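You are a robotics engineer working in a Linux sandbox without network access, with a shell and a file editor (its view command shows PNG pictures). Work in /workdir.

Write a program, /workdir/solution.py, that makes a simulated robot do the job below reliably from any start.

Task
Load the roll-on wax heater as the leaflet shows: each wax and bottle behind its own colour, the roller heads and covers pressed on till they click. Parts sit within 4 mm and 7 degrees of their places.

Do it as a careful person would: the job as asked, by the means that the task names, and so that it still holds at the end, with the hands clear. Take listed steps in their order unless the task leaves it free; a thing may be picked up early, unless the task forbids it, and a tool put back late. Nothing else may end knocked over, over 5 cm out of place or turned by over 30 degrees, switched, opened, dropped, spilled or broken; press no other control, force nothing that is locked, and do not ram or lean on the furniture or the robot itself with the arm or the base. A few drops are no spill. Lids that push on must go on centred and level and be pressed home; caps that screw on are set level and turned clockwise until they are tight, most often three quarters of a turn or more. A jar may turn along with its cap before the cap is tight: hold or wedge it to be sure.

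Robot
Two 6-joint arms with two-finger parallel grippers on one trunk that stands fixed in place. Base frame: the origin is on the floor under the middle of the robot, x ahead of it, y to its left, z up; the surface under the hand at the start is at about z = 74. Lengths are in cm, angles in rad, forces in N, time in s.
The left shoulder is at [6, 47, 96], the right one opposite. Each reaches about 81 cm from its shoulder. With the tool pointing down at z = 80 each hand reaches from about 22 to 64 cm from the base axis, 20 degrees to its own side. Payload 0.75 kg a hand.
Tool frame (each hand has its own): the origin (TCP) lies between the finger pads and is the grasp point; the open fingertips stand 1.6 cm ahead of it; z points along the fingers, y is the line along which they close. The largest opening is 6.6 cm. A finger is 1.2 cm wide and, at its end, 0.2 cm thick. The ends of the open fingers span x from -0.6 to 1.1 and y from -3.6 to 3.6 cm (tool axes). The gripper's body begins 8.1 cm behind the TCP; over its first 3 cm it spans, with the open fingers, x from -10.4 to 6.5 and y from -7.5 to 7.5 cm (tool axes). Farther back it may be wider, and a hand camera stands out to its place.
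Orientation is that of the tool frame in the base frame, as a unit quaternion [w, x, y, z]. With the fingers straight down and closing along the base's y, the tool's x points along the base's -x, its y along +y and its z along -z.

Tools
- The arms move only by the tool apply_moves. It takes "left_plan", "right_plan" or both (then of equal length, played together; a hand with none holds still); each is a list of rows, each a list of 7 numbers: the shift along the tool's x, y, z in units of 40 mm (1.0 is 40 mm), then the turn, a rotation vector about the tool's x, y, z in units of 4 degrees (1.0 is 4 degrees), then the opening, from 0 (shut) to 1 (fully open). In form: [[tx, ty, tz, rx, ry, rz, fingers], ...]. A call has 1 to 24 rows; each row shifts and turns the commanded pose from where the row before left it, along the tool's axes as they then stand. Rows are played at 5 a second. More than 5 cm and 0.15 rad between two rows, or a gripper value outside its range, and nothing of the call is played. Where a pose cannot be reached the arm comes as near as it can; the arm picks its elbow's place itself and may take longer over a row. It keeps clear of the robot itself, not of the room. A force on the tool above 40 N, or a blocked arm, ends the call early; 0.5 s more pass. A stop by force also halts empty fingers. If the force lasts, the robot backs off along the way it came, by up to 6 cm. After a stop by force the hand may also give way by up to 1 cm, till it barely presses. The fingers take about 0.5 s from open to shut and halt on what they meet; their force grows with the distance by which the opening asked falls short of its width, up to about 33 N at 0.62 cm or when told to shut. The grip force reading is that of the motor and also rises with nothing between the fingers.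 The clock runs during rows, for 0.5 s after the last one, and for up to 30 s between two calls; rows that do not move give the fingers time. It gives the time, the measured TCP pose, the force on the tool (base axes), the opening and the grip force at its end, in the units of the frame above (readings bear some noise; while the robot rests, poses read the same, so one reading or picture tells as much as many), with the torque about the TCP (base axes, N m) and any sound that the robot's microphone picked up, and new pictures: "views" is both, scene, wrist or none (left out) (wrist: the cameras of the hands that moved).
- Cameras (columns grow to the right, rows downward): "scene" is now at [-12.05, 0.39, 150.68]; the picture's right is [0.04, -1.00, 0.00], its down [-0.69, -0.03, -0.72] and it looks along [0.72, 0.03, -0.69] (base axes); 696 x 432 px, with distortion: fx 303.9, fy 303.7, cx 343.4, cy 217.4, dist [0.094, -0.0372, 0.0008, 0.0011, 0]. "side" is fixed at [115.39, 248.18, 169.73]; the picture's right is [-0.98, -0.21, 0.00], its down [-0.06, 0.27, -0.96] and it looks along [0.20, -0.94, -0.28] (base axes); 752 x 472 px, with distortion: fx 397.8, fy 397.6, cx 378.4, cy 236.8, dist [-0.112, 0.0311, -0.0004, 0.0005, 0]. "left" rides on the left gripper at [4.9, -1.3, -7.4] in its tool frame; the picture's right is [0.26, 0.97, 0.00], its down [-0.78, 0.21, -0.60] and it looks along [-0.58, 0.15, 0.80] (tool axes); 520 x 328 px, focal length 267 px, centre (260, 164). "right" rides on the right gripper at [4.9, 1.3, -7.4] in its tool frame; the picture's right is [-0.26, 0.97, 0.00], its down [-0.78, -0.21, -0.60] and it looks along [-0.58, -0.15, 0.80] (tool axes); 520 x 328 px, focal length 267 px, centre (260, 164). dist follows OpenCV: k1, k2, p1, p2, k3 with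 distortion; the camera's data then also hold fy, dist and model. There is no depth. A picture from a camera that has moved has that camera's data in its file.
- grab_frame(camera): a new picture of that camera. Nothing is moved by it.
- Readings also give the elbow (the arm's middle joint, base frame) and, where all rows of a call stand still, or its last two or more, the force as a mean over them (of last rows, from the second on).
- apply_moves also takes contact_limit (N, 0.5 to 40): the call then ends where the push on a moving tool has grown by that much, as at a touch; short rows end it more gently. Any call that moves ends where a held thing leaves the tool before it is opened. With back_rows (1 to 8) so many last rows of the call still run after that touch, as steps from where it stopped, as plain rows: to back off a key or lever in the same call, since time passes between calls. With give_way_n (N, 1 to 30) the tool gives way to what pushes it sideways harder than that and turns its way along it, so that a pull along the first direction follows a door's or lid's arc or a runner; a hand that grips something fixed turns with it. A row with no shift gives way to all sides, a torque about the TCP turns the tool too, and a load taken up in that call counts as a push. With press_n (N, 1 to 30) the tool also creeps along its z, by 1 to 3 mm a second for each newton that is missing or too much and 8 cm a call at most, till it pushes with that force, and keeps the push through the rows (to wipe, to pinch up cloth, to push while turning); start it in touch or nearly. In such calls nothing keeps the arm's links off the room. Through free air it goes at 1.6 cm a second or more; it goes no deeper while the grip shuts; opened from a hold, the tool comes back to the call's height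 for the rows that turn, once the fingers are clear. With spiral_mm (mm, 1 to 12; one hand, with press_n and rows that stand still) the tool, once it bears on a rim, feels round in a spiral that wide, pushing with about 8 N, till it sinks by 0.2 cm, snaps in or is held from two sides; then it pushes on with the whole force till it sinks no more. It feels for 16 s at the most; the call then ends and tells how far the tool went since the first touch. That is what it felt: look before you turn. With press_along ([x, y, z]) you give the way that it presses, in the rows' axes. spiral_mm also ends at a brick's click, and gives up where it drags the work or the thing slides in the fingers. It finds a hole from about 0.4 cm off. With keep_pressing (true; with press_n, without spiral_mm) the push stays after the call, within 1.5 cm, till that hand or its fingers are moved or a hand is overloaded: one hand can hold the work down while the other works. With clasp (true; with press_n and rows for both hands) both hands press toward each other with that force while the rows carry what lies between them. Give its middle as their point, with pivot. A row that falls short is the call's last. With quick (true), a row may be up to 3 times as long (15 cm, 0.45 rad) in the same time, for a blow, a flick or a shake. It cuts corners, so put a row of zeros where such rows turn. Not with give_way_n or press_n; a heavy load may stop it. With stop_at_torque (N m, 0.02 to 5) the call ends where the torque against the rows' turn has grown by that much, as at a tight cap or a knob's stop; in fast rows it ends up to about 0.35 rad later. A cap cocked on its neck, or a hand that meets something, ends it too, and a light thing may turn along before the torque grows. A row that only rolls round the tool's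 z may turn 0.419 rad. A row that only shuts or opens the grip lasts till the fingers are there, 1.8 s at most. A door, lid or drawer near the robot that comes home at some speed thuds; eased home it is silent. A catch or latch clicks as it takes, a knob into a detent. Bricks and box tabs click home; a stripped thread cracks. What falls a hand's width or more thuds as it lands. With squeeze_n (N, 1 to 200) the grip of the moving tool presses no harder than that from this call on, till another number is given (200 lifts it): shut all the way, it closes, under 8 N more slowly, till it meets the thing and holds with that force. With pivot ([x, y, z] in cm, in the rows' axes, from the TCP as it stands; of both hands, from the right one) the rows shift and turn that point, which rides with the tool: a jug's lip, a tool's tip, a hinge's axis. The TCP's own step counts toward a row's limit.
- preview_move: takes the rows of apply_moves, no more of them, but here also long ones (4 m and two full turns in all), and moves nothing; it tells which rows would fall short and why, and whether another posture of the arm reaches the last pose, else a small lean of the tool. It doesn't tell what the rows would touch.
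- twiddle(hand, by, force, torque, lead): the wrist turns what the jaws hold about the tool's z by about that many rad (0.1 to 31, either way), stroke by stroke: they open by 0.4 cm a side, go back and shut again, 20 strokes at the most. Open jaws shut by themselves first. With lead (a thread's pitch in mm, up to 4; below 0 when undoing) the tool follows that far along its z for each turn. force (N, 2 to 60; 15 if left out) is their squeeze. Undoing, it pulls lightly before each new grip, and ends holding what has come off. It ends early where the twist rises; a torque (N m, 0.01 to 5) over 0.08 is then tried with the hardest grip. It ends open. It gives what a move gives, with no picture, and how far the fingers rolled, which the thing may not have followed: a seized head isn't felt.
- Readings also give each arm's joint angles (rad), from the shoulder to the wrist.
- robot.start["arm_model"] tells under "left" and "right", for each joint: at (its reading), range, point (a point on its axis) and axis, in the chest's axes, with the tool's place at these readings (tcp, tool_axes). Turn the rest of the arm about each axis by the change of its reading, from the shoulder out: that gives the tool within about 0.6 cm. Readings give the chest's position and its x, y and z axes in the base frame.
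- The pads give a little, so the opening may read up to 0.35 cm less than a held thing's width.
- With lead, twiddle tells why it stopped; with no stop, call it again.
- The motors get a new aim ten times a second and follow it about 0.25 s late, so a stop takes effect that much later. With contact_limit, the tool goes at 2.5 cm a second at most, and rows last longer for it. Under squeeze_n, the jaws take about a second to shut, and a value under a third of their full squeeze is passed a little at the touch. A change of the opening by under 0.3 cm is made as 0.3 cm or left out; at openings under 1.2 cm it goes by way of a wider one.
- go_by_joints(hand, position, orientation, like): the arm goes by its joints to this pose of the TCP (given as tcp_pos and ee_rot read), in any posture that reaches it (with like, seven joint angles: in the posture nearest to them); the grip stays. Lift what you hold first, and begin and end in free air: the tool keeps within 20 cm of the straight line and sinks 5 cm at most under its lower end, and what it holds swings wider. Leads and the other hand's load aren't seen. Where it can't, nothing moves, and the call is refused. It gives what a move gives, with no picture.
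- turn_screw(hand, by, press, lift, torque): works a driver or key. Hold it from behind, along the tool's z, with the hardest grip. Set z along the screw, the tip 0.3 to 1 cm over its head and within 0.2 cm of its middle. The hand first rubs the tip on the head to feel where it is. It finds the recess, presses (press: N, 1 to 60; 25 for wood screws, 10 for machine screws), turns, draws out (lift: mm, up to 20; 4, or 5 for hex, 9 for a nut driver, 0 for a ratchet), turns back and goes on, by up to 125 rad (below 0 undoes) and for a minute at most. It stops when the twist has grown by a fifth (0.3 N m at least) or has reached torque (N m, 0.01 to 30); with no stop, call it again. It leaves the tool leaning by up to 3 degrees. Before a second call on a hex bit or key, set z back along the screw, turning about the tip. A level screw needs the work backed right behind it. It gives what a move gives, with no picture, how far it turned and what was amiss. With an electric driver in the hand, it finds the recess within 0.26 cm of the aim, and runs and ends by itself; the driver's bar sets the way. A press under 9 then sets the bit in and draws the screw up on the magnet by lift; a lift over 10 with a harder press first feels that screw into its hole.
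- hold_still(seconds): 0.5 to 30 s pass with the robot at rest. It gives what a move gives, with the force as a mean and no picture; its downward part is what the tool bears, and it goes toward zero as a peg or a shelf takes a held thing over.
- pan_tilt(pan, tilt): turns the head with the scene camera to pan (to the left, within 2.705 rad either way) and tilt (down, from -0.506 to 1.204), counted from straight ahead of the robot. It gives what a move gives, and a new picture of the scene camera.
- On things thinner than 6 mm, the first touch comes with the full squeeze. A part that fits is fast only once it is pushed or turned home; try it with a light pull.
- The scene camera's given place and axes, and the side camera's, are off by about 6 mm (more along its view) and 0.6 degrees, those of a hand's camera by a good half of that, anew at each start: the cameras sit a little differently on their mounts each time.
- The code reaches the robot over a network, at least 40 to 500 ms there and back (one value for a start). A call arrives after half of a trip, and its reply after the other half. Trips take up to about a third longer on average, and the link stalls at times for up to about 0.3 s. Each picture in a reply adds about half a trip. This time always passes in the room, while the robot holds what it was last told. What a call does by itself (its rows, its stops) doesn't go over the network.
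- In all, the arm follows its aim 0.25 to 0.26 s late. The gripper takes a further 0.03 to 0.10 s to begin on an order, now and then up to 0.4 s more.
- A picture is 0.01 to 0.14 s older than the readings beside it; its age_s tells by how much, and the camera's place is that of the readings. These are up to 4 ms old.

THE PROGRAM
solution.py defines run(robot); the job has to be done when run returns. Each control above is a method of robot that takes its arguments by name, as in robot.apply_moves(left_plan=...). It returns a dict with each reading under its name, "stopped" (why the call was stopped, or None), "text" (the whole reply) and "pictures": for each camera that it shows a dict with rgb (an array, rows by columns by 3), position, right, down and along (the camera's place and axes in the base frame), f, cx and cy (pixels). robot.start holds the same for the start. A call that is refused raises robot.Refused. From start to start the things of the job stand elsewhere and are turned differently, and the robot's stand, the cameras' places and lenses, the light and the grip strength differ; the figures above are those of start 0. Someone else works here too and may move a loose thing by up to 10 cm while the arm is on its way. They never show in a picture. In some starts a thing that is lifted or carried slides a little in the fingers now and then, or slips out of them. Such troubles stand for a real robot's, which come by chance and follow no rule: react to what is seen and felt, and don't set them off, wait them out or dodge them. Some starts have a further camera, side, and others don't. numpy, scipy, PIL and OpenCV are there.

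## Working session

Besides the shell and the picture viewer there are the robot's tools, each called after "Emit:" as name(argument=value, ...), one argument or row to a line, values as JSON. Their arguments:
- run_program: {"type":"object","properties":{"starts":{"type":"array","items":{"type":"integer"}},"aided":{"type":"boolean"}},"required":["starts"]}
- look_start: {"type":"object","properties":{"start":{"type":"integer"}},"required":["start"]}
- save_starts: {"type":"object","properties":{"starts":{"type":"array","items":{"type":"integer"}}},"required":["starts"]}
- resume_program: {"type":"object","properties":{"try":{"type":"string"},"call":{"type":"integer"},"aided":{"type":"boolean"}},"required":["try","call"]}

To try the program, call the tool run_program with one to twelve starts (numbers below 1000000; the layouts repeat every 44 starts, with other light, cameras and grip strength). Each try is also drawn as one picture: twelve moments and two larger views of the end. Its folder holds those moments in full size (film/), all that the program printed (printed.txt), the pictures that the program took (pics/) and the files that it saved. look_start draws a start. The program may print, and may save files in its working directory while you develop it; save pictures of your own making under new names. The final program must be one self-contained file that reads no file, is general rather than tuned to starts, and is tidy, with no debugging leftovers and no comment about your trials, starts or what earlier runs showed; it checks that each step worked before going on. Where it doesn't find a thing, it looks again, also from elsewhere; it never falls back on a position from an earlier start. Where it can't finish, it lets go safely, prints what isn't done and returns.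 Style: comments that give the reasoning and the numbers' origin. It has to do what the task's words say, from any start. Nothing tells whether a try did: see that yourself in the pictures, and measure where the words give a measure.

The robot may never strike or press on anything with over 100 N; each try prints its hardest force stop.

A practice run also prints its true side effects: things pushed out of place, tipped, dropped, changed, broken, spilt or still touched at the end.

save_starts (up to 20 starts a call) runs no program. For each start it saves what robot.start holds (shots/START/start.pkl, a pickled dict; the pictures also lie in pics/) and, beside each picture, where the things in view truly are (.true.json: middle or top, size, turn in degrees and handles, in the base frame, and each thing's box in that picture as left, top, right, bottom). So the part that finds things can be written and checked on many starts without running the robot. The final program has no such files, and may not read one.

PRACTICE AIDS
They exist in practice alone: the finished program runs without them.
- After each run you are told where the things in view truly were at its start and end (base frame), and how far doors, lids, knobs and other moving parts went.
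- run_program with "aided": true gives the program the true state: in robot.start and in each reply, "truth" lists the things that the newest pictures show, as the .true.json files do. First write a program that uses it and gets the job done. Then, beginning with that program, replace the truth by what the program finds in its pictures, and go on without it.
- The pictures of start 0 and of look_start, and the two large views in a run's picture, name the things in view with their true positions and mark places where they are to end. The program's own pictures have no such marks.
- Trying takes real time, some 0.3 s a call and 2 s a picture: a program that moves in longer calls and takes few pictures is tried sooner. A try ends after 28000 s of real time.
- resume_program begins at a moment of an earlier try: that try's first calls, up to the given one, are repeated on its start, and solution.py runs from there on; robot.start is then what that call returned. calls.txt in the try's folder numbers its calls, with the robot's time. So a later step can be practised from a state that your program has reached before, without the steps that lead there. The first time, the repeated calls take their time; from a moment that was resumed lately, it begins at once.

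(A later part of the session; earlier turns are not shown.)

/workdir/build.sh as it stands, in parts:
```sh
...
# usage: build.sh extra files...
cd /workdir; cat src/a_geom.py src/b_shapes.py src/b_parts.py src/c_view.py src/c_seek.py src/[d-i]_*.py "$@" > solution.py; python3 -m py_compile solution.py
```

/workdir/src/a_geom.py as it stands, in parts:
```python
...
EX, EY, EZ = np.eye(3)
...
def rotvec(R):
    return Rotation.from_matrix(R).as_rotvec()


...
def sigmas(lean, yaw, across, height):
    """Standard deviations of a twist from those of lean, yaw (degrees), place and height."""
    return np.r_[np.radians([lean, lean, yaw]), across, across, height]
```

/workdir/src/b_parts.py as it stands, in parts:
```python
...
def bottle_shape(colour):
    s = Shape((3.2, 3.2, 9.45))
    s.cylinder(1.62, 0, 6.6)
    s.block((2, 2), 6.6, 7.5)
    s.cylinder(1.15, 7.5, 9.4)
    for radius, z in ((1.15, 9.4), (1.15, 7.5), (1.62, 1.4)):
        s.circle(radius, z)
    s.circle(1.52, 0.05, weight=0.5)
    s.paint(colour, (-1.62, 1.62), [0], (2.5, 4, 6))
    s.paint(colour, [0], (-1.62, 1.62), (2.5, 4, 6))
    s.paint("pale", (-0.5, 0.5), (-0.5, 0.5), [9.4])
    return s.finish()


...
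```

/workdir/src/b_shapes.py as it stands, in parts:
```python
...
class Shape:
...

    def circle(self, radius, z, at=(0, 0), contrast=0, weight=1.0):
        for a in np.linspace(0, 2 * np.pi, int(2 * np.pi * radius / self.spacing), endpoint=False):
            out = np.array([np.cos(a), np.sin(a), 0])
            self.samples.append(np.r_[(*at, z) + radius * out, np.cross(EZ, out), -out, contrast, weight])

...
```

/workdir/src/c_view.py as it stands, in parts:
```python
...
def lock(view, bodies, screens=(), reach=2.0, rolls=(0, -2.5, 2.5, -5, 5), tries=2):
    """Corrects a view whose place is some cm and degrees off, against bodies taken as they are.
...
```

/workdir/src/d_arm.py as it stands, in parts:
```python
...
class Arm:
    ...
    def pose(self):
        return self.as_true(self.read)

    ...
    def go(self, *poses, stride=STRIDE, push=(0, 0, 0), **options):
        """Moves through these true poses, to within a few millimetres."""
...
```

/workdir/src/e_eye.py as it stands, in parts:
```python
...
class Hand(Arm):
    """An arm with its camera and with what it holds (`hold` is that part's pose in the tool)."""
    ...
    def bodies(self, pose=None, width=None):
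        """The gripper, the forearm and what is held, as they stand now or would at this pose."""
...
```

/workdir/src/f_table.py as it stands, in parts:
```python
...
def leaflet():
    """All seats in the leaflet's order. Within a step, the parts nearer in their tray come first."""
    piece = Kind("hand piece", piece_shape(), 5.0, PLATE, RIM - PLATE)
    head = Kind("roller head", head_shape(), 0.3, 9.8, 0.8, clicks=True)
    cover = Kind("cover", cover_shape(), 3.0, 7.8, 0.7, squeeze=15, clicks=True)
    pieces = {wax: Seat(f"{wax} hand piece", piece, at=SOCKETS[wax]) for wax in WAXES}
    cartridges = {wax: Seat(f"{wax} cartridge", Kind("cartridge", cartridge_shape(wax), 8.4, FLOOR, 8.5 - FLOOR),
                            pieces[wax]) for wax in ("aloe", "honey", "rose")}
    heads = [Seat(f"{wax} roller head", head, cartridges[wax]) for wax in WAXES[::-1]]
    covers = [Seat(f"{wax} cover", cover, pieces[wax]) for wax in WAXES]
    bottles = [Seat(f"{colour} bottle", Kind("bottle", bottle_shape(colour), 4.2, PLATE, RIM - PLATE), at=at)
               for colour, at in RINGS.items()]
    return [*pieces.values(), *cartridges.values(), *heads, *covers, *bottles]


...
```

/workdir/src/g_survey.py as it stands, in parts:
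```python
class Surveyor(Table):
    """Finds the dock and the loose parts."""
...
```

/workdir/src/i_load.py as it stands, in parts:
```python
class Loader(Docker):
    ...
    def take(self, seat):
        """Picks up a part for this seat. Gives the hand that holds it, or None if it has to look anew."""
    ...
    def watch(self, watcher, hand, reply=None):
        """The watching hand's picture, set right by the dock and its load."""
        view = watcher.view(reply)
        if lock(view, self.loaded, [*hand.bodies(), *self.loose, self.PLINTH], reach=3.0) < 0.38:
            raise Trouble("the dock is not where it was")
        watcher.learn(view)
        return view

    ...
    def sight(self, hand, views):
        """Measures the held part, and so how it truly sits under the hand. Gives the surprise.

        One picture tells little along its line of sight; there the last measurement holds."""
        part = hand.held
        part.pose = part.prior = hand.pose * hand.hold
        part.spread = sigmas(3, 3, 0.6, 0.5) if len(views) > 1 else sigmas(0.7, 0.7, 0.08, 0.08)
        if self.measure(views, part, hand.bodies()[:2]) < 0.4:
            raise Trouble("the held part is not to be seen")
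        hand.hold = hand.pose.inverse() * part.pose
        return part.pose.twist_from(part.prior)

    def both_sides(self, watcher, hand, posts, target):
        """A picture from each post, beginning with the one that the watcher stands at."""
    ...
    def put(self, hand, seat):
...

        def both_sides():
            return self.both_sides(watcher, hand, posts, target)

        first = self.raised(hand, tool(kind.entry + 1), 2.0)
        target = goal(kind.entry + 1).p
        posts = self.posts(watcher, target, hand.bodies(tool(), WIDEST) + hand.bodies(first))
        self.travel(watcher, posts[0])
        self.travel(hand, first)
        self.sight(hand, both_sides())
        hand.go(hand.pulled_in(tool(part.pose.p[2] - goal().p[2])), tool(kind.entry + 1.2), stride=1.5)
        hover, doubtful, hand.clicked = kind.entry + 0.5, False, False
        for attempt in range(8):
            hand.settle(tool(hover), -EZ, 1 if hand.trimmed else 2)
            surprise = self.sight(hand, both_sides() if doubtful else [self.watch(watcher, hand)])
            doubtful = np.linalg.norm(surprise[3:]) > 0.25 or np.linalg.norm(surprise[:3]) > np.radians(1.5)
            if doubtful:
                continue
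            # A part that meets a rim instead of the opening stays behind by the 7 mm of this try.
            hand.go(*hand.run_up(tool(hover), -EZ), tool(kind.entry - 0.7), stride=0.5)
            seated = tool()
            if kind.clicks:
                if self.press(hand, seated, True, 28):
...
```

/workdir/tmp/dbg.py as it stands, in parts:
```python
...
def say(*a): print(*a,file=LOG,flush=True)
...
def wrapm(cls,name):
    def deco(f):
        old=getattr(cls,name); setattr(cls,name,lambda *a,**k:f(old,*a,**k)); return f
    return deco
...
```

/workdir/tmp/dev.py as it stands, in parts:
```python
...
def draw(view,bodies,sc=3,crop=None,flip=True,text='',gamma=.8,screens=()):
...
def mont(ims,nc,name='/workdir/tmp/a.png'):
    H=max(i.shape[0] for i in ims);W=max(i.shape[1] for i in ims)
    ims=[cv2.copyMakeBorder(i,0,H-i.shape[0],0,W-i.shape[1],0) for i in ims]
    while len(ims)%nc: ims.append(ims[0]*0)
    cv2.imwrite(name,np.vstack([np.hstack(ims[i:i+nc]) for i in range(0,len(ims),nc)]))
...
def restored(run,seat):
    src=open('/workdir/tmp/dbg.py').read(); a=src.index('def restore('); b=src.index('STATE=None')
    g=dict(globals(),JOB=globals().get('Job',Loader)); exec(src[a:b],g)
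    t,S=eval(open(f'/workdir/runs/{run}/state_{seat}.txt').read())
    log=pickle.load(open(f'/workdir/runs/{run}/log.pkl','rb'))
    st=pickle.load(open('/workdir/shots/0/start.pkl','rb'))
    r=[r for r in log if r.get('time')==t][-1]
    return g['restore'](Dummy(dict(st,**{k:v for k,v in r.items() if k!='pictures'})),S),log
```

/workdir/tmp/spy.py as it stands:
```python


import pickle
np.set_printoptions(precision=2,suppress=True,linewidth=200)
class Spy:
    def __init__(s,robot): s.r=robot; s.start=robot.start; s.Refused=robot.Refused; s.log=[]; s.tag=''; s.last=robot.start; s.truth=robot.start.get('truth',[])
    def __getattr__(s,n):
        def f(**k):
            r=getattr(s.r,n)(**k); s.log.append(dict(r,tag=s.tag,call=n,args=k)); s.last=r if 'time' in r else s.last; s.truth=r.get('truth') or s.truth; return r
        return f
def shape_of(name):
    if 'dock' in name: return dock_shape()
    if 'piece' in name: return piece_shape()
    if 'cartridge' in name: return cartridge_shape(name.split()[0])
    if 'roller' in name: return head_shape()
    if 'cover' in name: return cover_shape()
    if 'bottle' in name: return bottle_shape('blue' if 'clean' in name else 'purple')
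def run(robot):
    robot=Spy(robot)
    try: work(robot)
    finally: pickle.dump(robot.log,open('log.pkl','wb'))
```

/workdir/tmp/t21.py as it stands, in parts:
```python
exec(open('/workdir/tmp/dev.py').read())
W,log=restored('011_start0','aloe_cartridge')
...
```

View /workdir/tmp/a.png

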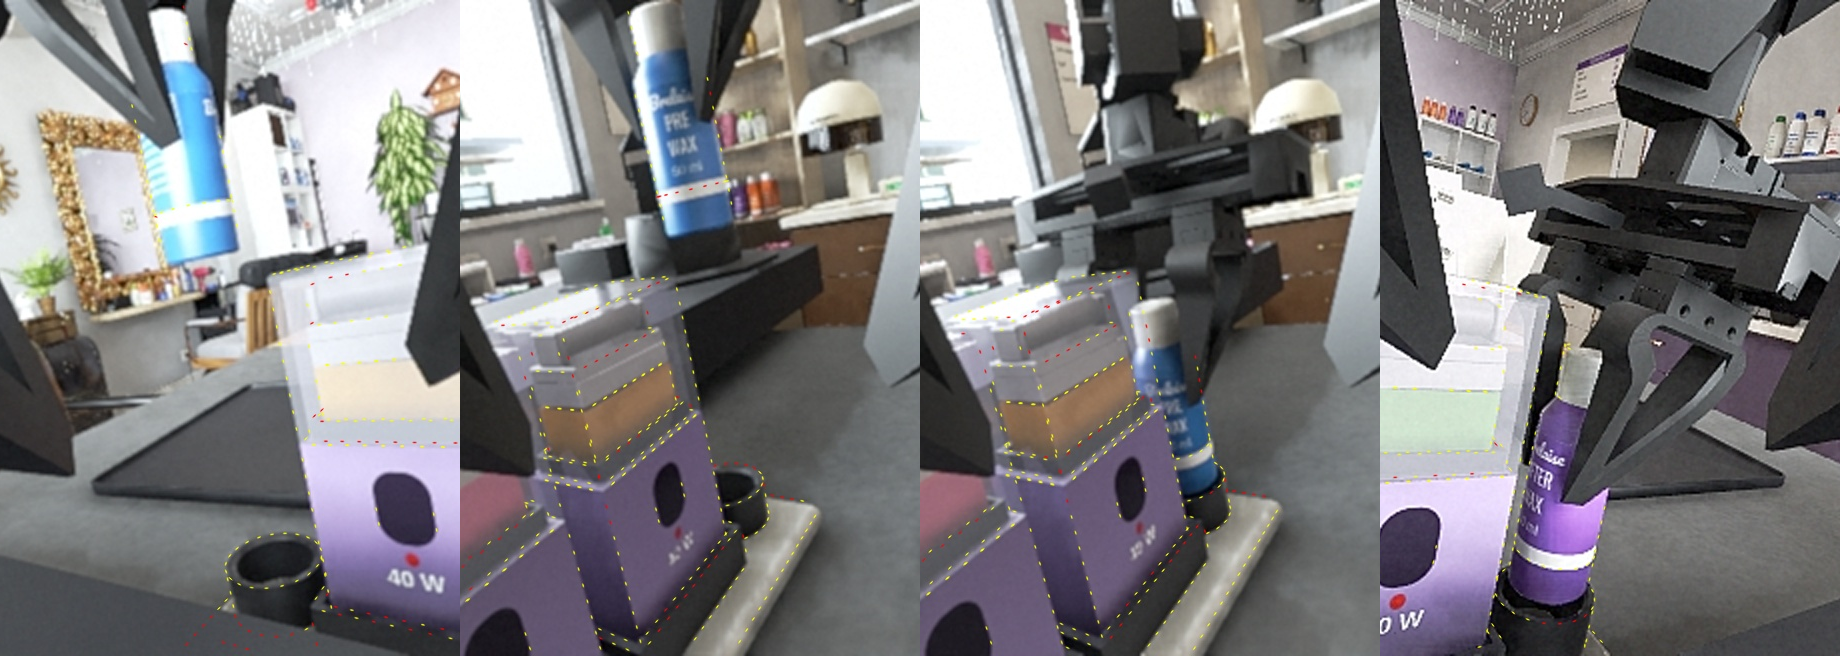

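```bash
cd /workdir && python3 - <<'E'
p='src/b_shapes.py'; s=open(p).read()
s=s.replace('''    def circle(self, radius, z, at=(0, 0), contrast=0, weight=1.0):''','''    def circle(self, radius, z, at=(0, 0), side=None, contrast=0, weight=1.0):''')
s=s.replace('''np.cross(EZ, out), -out, contrast, weight])''','''np.cross(EZ, out), side or -out, contrast, weight])''')
open(p,'w').write(s)
p='src/b_parts.py'; s=open(p).read()
s=s.replace('''    for radius, z in ((1.15, 9.4), (1.15, 7.5), (1.62, 1.4)):
        s.circle(radius, z)
''','''    for z in (7.5, 9.4):
        s.circle(1.15, z)
    for z, side in ((1.35, 1), (1.95, -1)):
        s.circle(1.62, z, side=(0, 0, side), contrast=1)
''')
open(p,'w').write(s)

p='src/f_table.py'; s=open(p).read()
s=s.replace("0.7, squeeze=15, clicks=True)","0.7, clicks=True)")
open(p,'w').write(s)

p='src/i_load.py'; s=open(p).read()
s=s.replace('''        part.spread = sigmas(3, 3, 0.6, 0.5) if len(views) > 1 else sigmas(0.7, 0.7, 0.08, 0.08)
''','''        part.spread = sigmas(3, 3, 0.6, 0.5) if len(views) > 1 else sigmas(0.7, 0.7, 0.08, 0.08)
        if views[0].hand is hand:
            part.spread = sigmas(1.5, 1.5, 0.2, 0.2)
''')
s=s.replace('''        def both_sides():
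            return self.both_sides(watcher, hand, posts, target)
''','''        def both_sides():
            return self.both_sides(watcher, hand, posts, target)

        def look(thorough):
            if kind.shape.clear:
                return [self.watch(hand, hand)]
            return both_sides() if thorough else [self.watch(watcher, hand)]
''')
s=s.replace('''        self.sight(hand, both_sides())
        hand.go(hand.pulled_in''','''        self.sight(hand, look(True))
        hand.go(hand.pulled_in''')
s=s.replace("self.sight(hand, both_sides() if doubtful else [self.watch(watcher, hand)])","self.sight(hand, look(doubtful))")
s=s.replace('''                self.sight(hand, both_sides())
                miss =''','''                self.sight(hand, look(True))
                miss =''')
s=s.replace('''        if lock(view, self.loaded, [*hand.bodies(), *self.loose, self.PLINTH], reach=3.0) < 0.38:''','''        if lock(view, self.loaded, [*hand.bodies(), *self.loose, self.PLINTH], reach=3.0) < 0.38:''')
open(p,'w').write(s)
E
python3 tmp/res.py 015_start0 honey_cover 'NSEATS=12'; cat >> tmp/x5.py <<'E'
@wrapm(Loader,'take')
def _(old,W,seat):
    h=old(W,seat); W.robot.grab_frame(camera=h.name); say('  own pic',len(W.robot.log)); return h
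@wrapm(Loader,'both_sides')
def _(old,W,w,h,*a):
    W.robot.grab_frame(camera=h.name); say('  own pic',len(W.robot.log)); return old(W,w,h,*a)
E
./build.sh tmp/spy.py tmp/dbg.py tmp/x5.py
```

```text
['294 731.0 s apply_moves\n'] 731.0
```

Emit:
resume_program(
  try="015_start0",
  call=294,
  aided=true,
)

```text
start 0: the program ran to its end; ended at 883 s after 64 calls; force stops 1, the hardest at 40 N; side effects: wax cover2 is still touched; picture: runs/016_start0/film.png
truly, at the start (base frame, cm): wax heater dock middle [50.2, -6.1, 75.7], turned 23.0 degrees; wax hand piece middle [48.4, 31.3, 78.7], turned -90.0 degrees; honey wax cartridge middle [58.0, -44.2, 79.7], turned -87.0 degrees; wax hand piece middle [55.3, 31.8, 78.7], turned -87.0 degrees; rose wax cartridge middle [64.9, -44.4, 79.7], turned -91.0 degrees; wax hand piece middle [62.2, 32.2, 78.7], turned -84.0 degrees; aloe wax cartridge middle [51.1, -43.9, 79.7], turned -95.0 degrees; wax cleanser bottle middle [41.5, 31.2, 79.2], turned -96.0 degrees; wax oil bottle middle [44.2, -43.9, 79.2], turned -82.0 degrees; roller head middle [44.6, -32.9, 75.8], turned -97.0 degrees; heater cover middle [42.2, 20.2, 77.4], turned -82.0 degrees; roller head middle [51.5, -33.2, 75.8], turned -91.0 degrees; heater cover middle [49.1, 20.7, 77.4], turned -87.0 degrees; roller head middle [58.4, -33.5, 75.8], turned -85.0 degrees; heater cover middle [56.0, 21.1, 77.4], turned -92.0 degrees; heater tray middle [52.1, 26.4, 74.6], turned -86.0 degrees
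truly, at the end (base frame, cm): wax heater dock middle [27.4, -0.8, 75.7], turned -90.0 degrees; wax hand piece middle [28.3, 7.3, 79.6], turned -90.0 degrees; honey wax cartridge middle [28.3, 7.3, 81.2], turned 90.0 degrees; wax hand piece middle [28.2, -0.8, 79.6], turned 90.0 degrees; rose wax cartridge middle [28.3, -0.8, 81.2], turned -90.0 degrees; wax hand piece middle [28.3, -8.7, 79.6], turned -90.0 degrees; aloe wax cartridge middle [28.3, -8.7, 81.2], turned -90.0 degrees; wax cleanser bottle middle [41.5, 31.2, 79.2], turned -96.0 degrees; wax oil bottle middle [44.2, -43.9, 79.2], turned -82.0 degrees; roller head middle [28.3, -8.7, 87.1], turned -89.0 degrees; heater cover middle [28.3, 7.3, 86.2], turned -89.0 degrees; roller head middle [28.3, -0.7, 87.2], turned -90.0 degrees; heater cover middle [28.2, -0.8, 86.2], turned -90.0 degrees; roller head middle [28.3, 7.3, 87.2], turned 90.0 degrees; heater cover middle [27.3, -9.5, 91.5], turned -90.0 degrees; wax tray middle [54.7, -38.5, 74.6], turned -92.0 degrees
Trouble('the left arm stopped: stopped in row 7 (left hand): the force on the tool passed its limit at 40 N (the readings are from after the stop); the commanded pose is now the measured one')
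```

```bash
cd /workdir && cut -c1-190 runs/016_start0/debug.txt | awk '!/ miss / || /heard/ || $(NF-2)+0>9'
```

```text
#0 SEAT honey cover t 731.0 cpu 1
  plan [42.06 19.93 74.39] ('left', 180, 0, 6)
  #1 confirm True r[-0.06 0.04 -1.51] p[-0.03 -0.05 0.06] err [0.15 0.28 0.20] [2.39 2.18 0.10]
  #2 confirm True r[-0.05 -0.00 -0.12] p[0.14 -0.03 -0.03] err [0.13 0.28 0.07] [3.48 2.27 0.03]
  own pic 6
   #10 v1 mid [-8.82 1.62 19.12] foot [-8.84 1.69 16.19] yaw 1.8 lean 1.5 sup 0.81/39 true mid [-8.90 1.80 19.10] yaw 2 tilt 1 | chg r[0.52 1.42 -0.07] p[-0.07 0.02 0.07]
   #14 v1 mid [-8.21 0.93 13.36] foot [-8.24 0.88 10.44] yaw 0.0 lean 1.1 sup 0.81/41 true mid [-8.20 1.10 13.40] yaw 0 tilt 2 | chg r[0.81 1.10 -0.17] p[-0.04 0.03 0.02]
      #16 l miss r[-0.19 -0.08 0.48] p[-0.09 -0.02 0.04] F [0.50 -0.70 12.30] w 3.7 {'heard': 'snap'}
  own pic 20
   #23 v2 mid [-7.99 0.77 12.09] foot [-8.02 0.76 9.17] yaw 0.7 lean 0.6 sup 0.72/122 true mid [-8.10 0.90 12.20] yaw 1 tilt 0 | chg r[0.78 0.15 -0.11] p[0.02 0.02 -0.03]
#23 SEAT rose cover t 788.9 cpu 7
  plan [48.98 20.12 74.28] ('left', 180, 0, 17)
  #24 confirm True r[-0.04 -0.06 0.15] p[0.00 0.04 0.09] err [0.14 0.28 -0.01] [2.17 1.32 -0.06]
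  #25 confirm True r[-0.08 -0.01 0.23] p[0.08 0.18 0.04] err [0.14 0.27 0.19] [4.68 1.63 -0.07]
  own pic 29
   #32 v1 mid [0.01 0.65 19.49] foot [-0.01 0.56 16.57] yaw 0.0 lean 1.7 sup 0.78/39 true mid [-0.10 0.80 19.60] yaw -1 tilt 4 | chg r[0.59 1.59 0.42] p[-0.08 0.08 0.17]
   #36 v1 mid [-0.16 0.60 13.39] foot [-0.17 0.54 10.47] yaw -1.3 lean 1.2 sup 0.80/44 true mid [-0.20 0.80 13.50] yaw -1 tilt 2 | chg r[0.17 1.55 -1.27] p[-0.07 0.02 0.01]
   #38 v1 mid [-0.02 0.84 13.35] foot [-0.04 0.88 10.43] yaw 0.2 lean 0.8 sup 0.78/43 true mid [-0.10 1.00 13.40] yaw 0 tilt 1 | chg r[0.34 -0.47 0.26] p[0.01 0.01 0.02]
      #40 l miss r[-0.34 0.20 -0.12] p[0.07 -0.11 0.08] F [0.80 -2.00 12.20] w 3.7 
      #41 l miss r[-0.42 0.28 -0.29] p[0.07 -0.11 0.05] F [1.00 -0.50 16.10] w 3.7 
      #42 l miss r[-0.34 0.20 -0.28] p[-0.01 -0.07 -0.07] F [1.50 -4.70 23.70] w 3.7 {'heard': 'snap'}
  own pic 46
   #49 v2 mid [0.02 0.69 12.06] foot [0.03 0.67 9.13] yaw 0.3 lean 0.3 sup 0.74/120 true mid [0.00 0.80 12.20] yaw 0 tilt 0 | chg r[0.16 0.12 0.55] p[0.01 0.02 0.02]
#49 SEAT aloe cover t 844.9 cpu 14
  plan [55.74 20.68 74.35] ('left', 180, -18, 0)
  #50 confirm True r[0.01 -0.00 0.47] p[0.34 -0.00 0.00] err [0.11 0.30 -0.22] [1.20 -2.79 -0.30]
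  #51 confirm True r[-0.01 0.00 -0.16] p[0.07 0.38 -0.01] err [0.11 0.28 0.01] [0.48 -0.97 -0.08]
  #52 confirm True r[-0.01 -0.00 -3.23] p[0.06 -0.20 -0.03] err [0.11 0.29 0.47] [0.89 1.40 -0.51]
  #53 confirm True r[0.00 -0.01 3.08] p[0.01 -0.22 -0.01] err [0.11 0.30 0.58] [2.14 0.68 -0.65]
  #54 confirm True r[-0.00 -0.00 -0.25] p[0.02 0.03 0.00] err [0.11 0.30 0.53] [2.42 0.94 -0.76]
  own pic 58
   #61 v1 mid [7.95 1.33 21.28] foot [7.97 1.34 18.35] yaw -2.0 lean 0.5 sup 0.74/46 true mid [7.50 0.70 21.10] yaw -1 tilt 2 | chg r[-0.61 0.22 -0.04] p[0.02 -0.02 0.21]
      #62 l miss r[-3.40 -1.00 -0.16] p[-0.08 -0.68 3.58] F [-2.30 3.20 24.20] w 3.68 
      #63 l miss r[-4.48 -1.46 -0.49] p[-0.12 -0.86 4.28] F [-5.00 11.20 25.10] w 3.68 
  #64 TROUBLE the left arm stopped: stopped in row 7 (left hand): the force on the tool passed its limit at 40 N (the readings are from after the stop); the commanded pose is now the measure
Traceback (most recent call last):
  File "solution.py", line 1722, in work
    W.put(W.take(seat),seat)
    ~~~~~^^^^^^^^^^^^^^^^^^^
  File "solution.py", line 1548, in put
    hand.settle(tool(hover), -EZ, 1 if hand.trimmed else 2)
    ~~~~~~~~~~~^^^^^^^^^^^^^^^^^^^^^^^^^^^^^^^^^^^^^^^^^^^^
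  File "solution.py", line 942, in settle
    reply = self.go(*self.run_up(pose, heading), stride=1.0, **(options if count == times - 1 else {}))
  File "solution.py", line 927, in go
    return self.play(commands[1:], still=1, **options)
           ~~~~~~~~~^^^^^^^^^^^^^^^^^^^^^^^^^^^^^^^^^^
  File "solution.py", line 1654, in <lambda>
    old=getattr(cls,name); setattr(cls,name,lambda *a,**k:f(old,*a,**k)); return f
                                                          ~^^^^^^^^^^^^
  File "solution.py", line 1682, in _
    try: r=old(h,*a,**k)
           ~~~^^^^^^^^^^
  File "solution.py", line 901, in play
    raise Trouble(f"the {self.name} arm stopped: {reply['stopped'] or 'out of reach'}")
<run_path>.Trouble: the left arm stopped: stopped in row 7 (left hand): the force on the tool passed its limit at 40 N (the readings are from after the stop); the commanded pose is now the m
```

```bash
cd /workdir && python3 - <<'E'
import cv2,numpy as np
R='runs/016_start0/'
I=[cv2.imread(R+'m%04d.jpg'%k) for k in (10,14,32,61)]
cv2.imwrite('tmp/a.png',np.vstack([np.hstack(I[:2]),np.hstack(I[2:])]))
E
```

```text
(no output)
```

View /workdir/tmp/a.png

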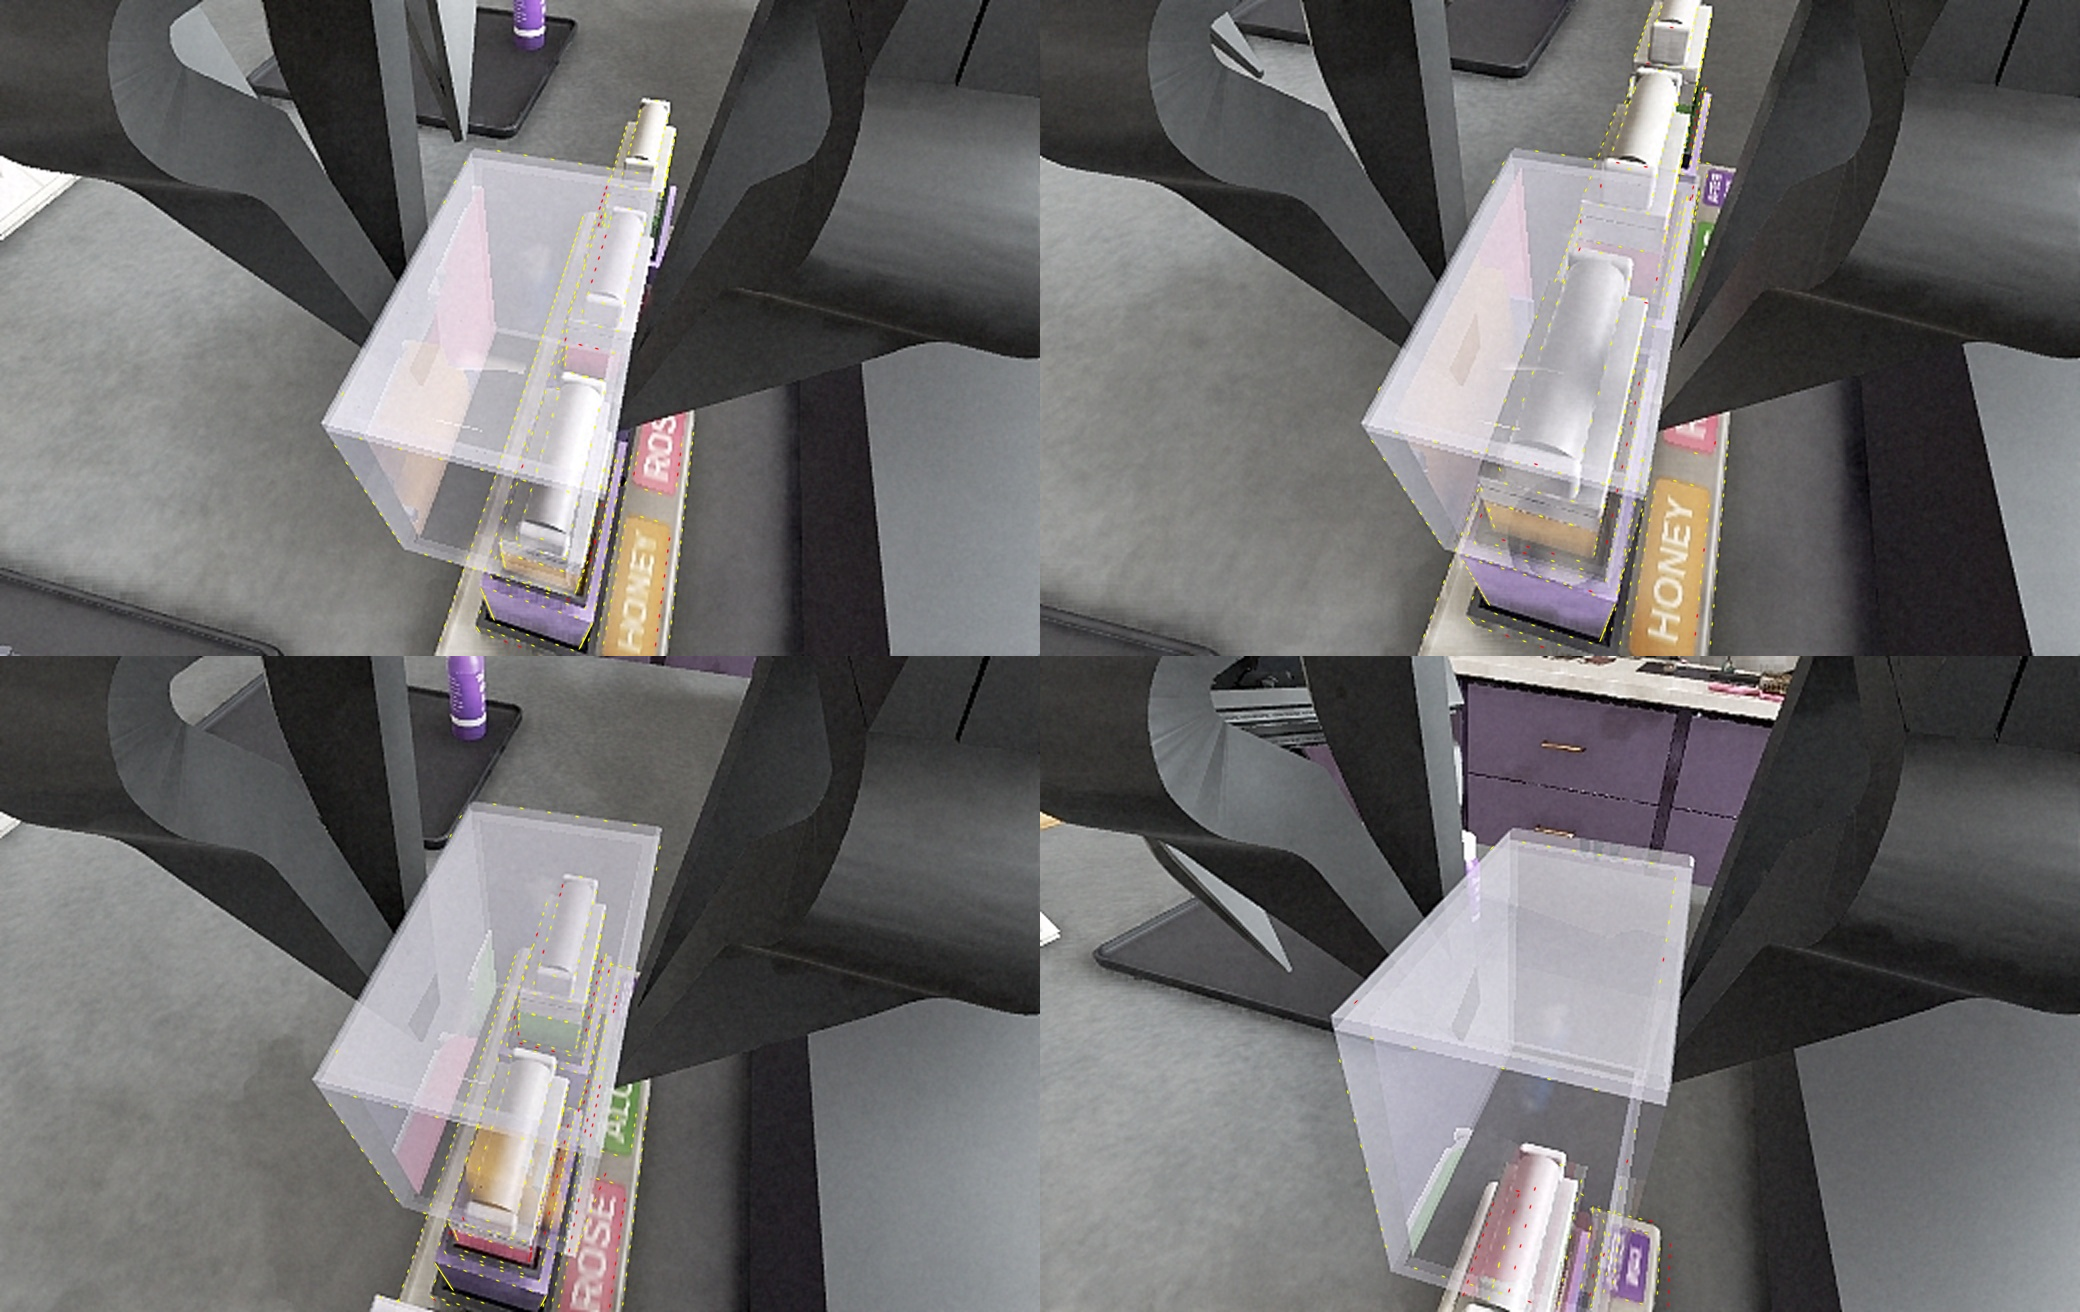

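```bash
cd /workdir && cat > tmp/rp.py <<'E'
exec(open('/workdir/tmp/dev.py').read())
def replay(run,seat):
    W,log=restored(run,seat)
    t,S=eval(open(f'/workdir/runs/{run}/state_{seat}.txt').read())
    idx=[i for i,r in enumerate(log) if r.get('time')==t]
    class Replay:
        def __init__(s): s.i=idx[-1]+1 if idx else 0; s.Refused=Exception
        def __getattr__(s,n):
            def f(**k):
                while log[s.i]['call']!=n: s.i+=1
                r=log[s.i]; s.i+=1; s.last=r; return r
            return f
    W.robot=Replay()
    for h in W.hands: h.robot=W.robot
    return W,log
oldv=Hand.view
def v(h,r=None):
    h.lastview=oldv(h,r); return h.lastview
Hand.view=v
E
cat > tmp/t22.py <<'E'
exec(open('/workdir/tmp/rp.py').read())
W,log=replay('016_start0','aloe_cover'); ims=[]
old=Surveyor.confirm
def c(W,hand,reply,part):
    r=old(W,hand,reply,part); print(r,part.pose.p,part.pose.yaw,'tool',hand.pose.p,hand.error[0],np.degrees(rotvec(hand.error[1])),np.degrees(hand.lastview.doubt[:3])); ims.append(draw(hand.lastview,W.loose,2,screens=W.loaded)); return r
Surveyor.confirm=c
try: W.take(W.seats[11])
except Trouble as e: print(e)
mont(ims[:4],2)
E
python3 tmp/t22.py
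```

```text
True [56.08 20.67 74.35] 86.26812158815287 tool [55.98 23.8  88.64] [ 0.11  0.3  -0.22] [ 1.2  -2.79 -0.3 ] [0.79 1.03 2.87]
True [56.16 21.05 74.34] 86.10590565391061 tool [56.05 21.57 83.26] [0.11 0.28 0.01] [ 0.48 -0.97 -0.08] [0.57 0.75 2.87]
True [56.22 20.85 74.31] 82.87844156679574 tool [56.22 22.31 83.53] [0.11 0.29 0.47] [ 0.89  1.4  -0.51] [0.36 0.44 2.87]
True [56.23 20.63 74.3 ] 85.95815641349641 tool [56.5  22.14 83.2 ] [0.11 0.3  0.58] [ 2.14  0.68 -0.65] [0.36 0.5  2.87]
True [56.25 20.66 74.3 ] 85.71277332559627 tool [56.32 21.76 83.18] [0.11 0.3  0.53] [ 2.42  0.94 -0.76] [0.38 0.53 2.87]
```

View /workdir/tmp/a.png

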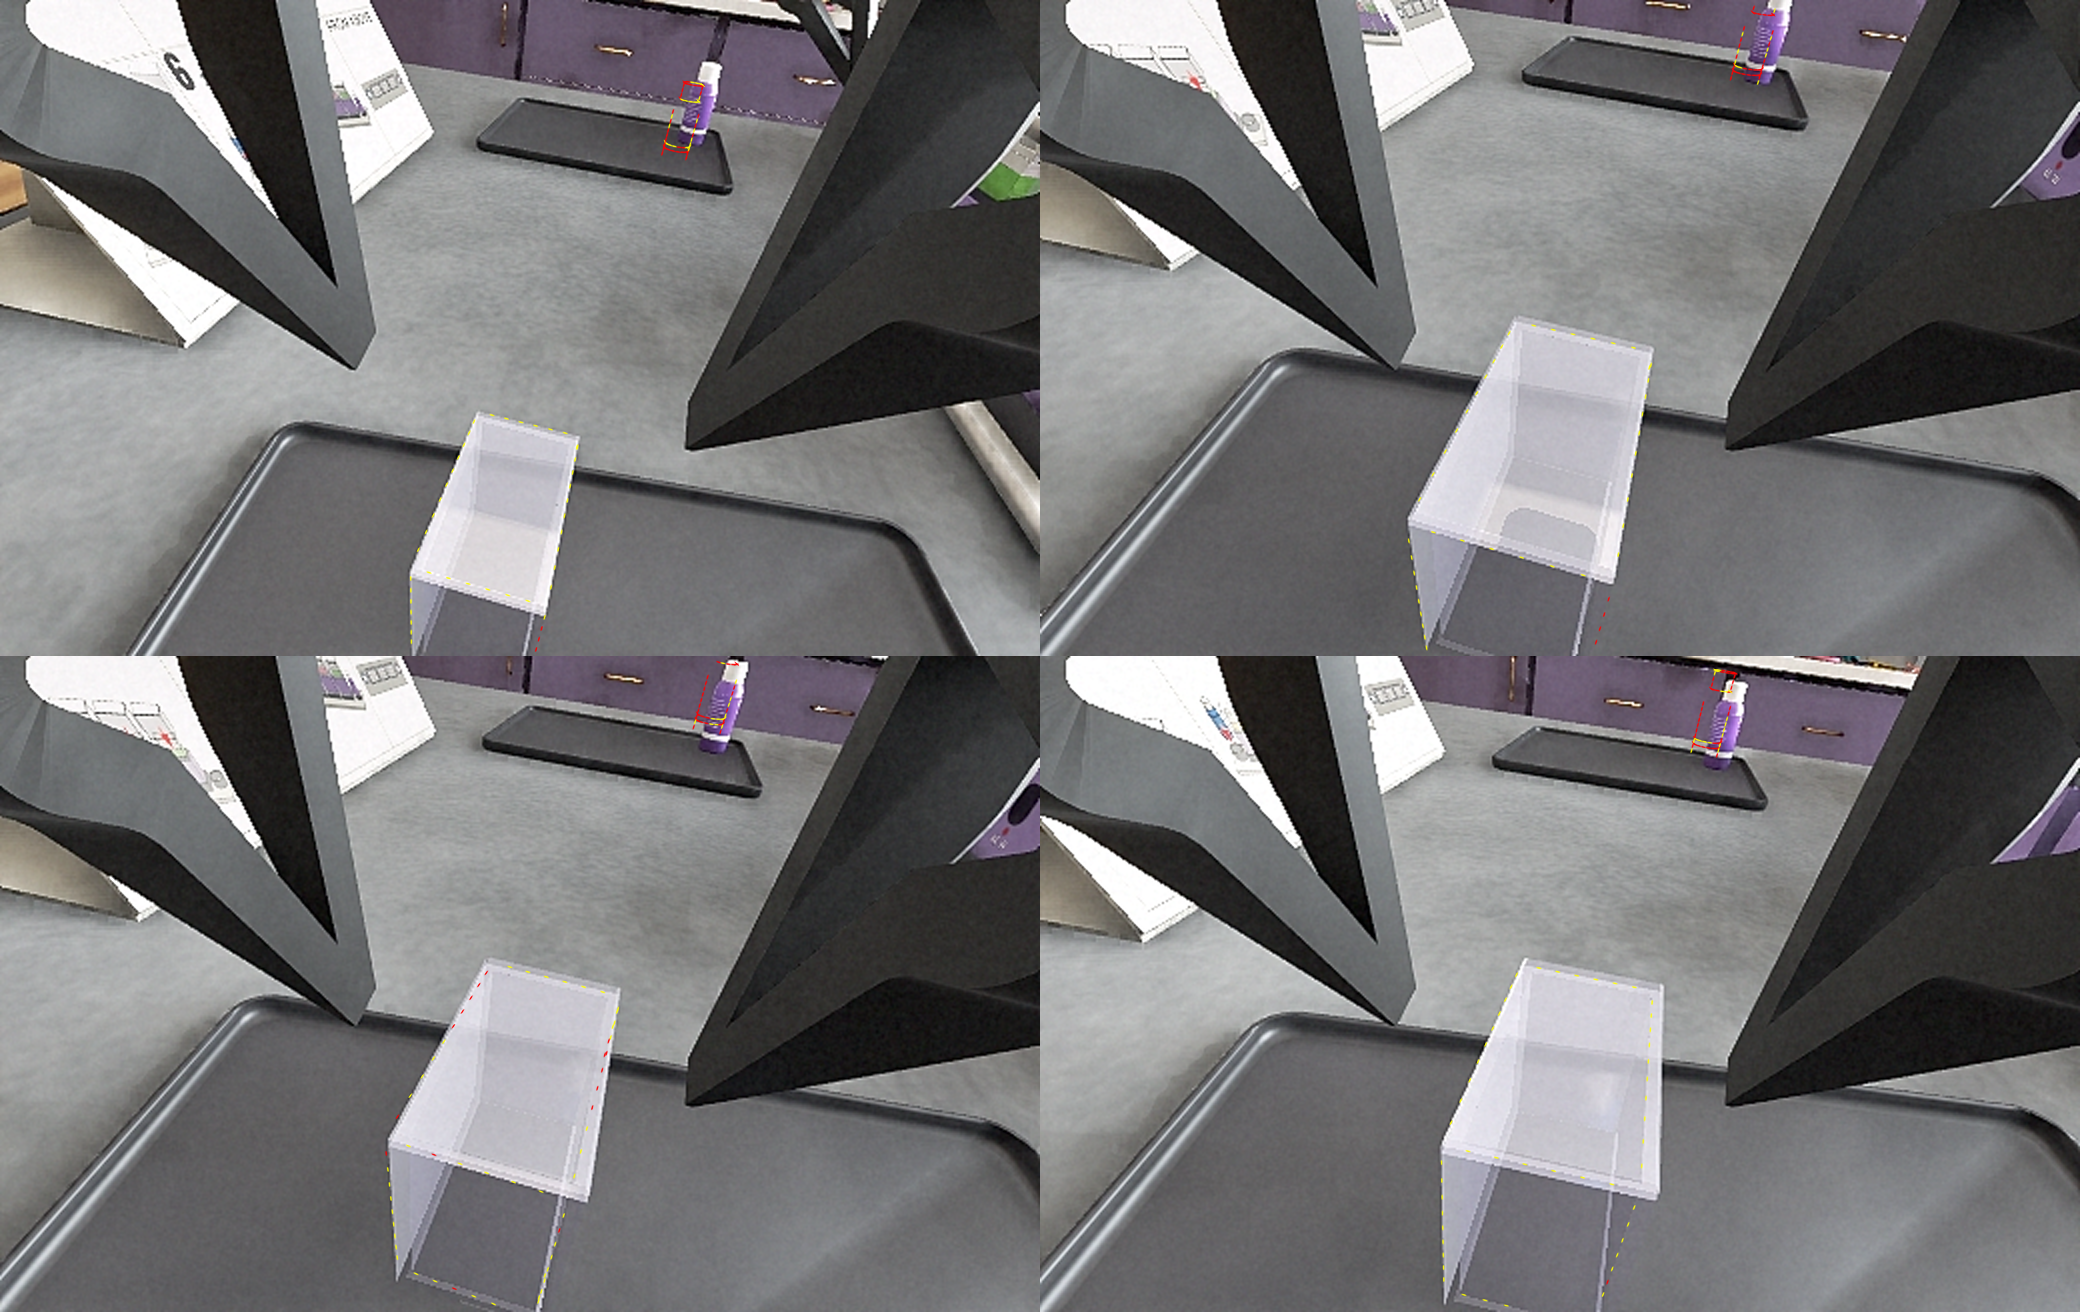

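```bash
cd /workdir && python3 - <<'E'
import cv2,numpy as np,pickle
L=pickle.load(open('runs/016_start0/log.pkl','rb'))
ims=[]
for k,box in ((53,(175,140,160,188)),(57,(130,70,220,258)),(28,(130,60,220,258))):
    im=L[k]['pictures']['left']['rgb'][::-1,::-1,::-1]; x,y,w,h=box; im=im[y:y+h,x:x+w]
    sc=940/h; im=cv2.resize(im,None,fx=sc,fy=sc,interpolation=cv2.INTER_CUBIC).astype('f4')
    im=im+1.2*(im-cv2.GaussianBlur(im,(0,0),14)); ims.append(np.clip(im,0,255).astype('u1')[:935])
cv2.imwrite('tmp/a.png',np.hstack(ims))
print([t for t in L[53]['truth'] if 'cover' in t['name']][-1])
E
```

```text
{'name': 'heater cover', 'centre': [56.0, 21.1, 77.4], 'size': [6.4, 3.8, 5.9], 'yaw': -92.0, 'tilt': 0, 'foot_top_z': [74.4, 80.3]}
```

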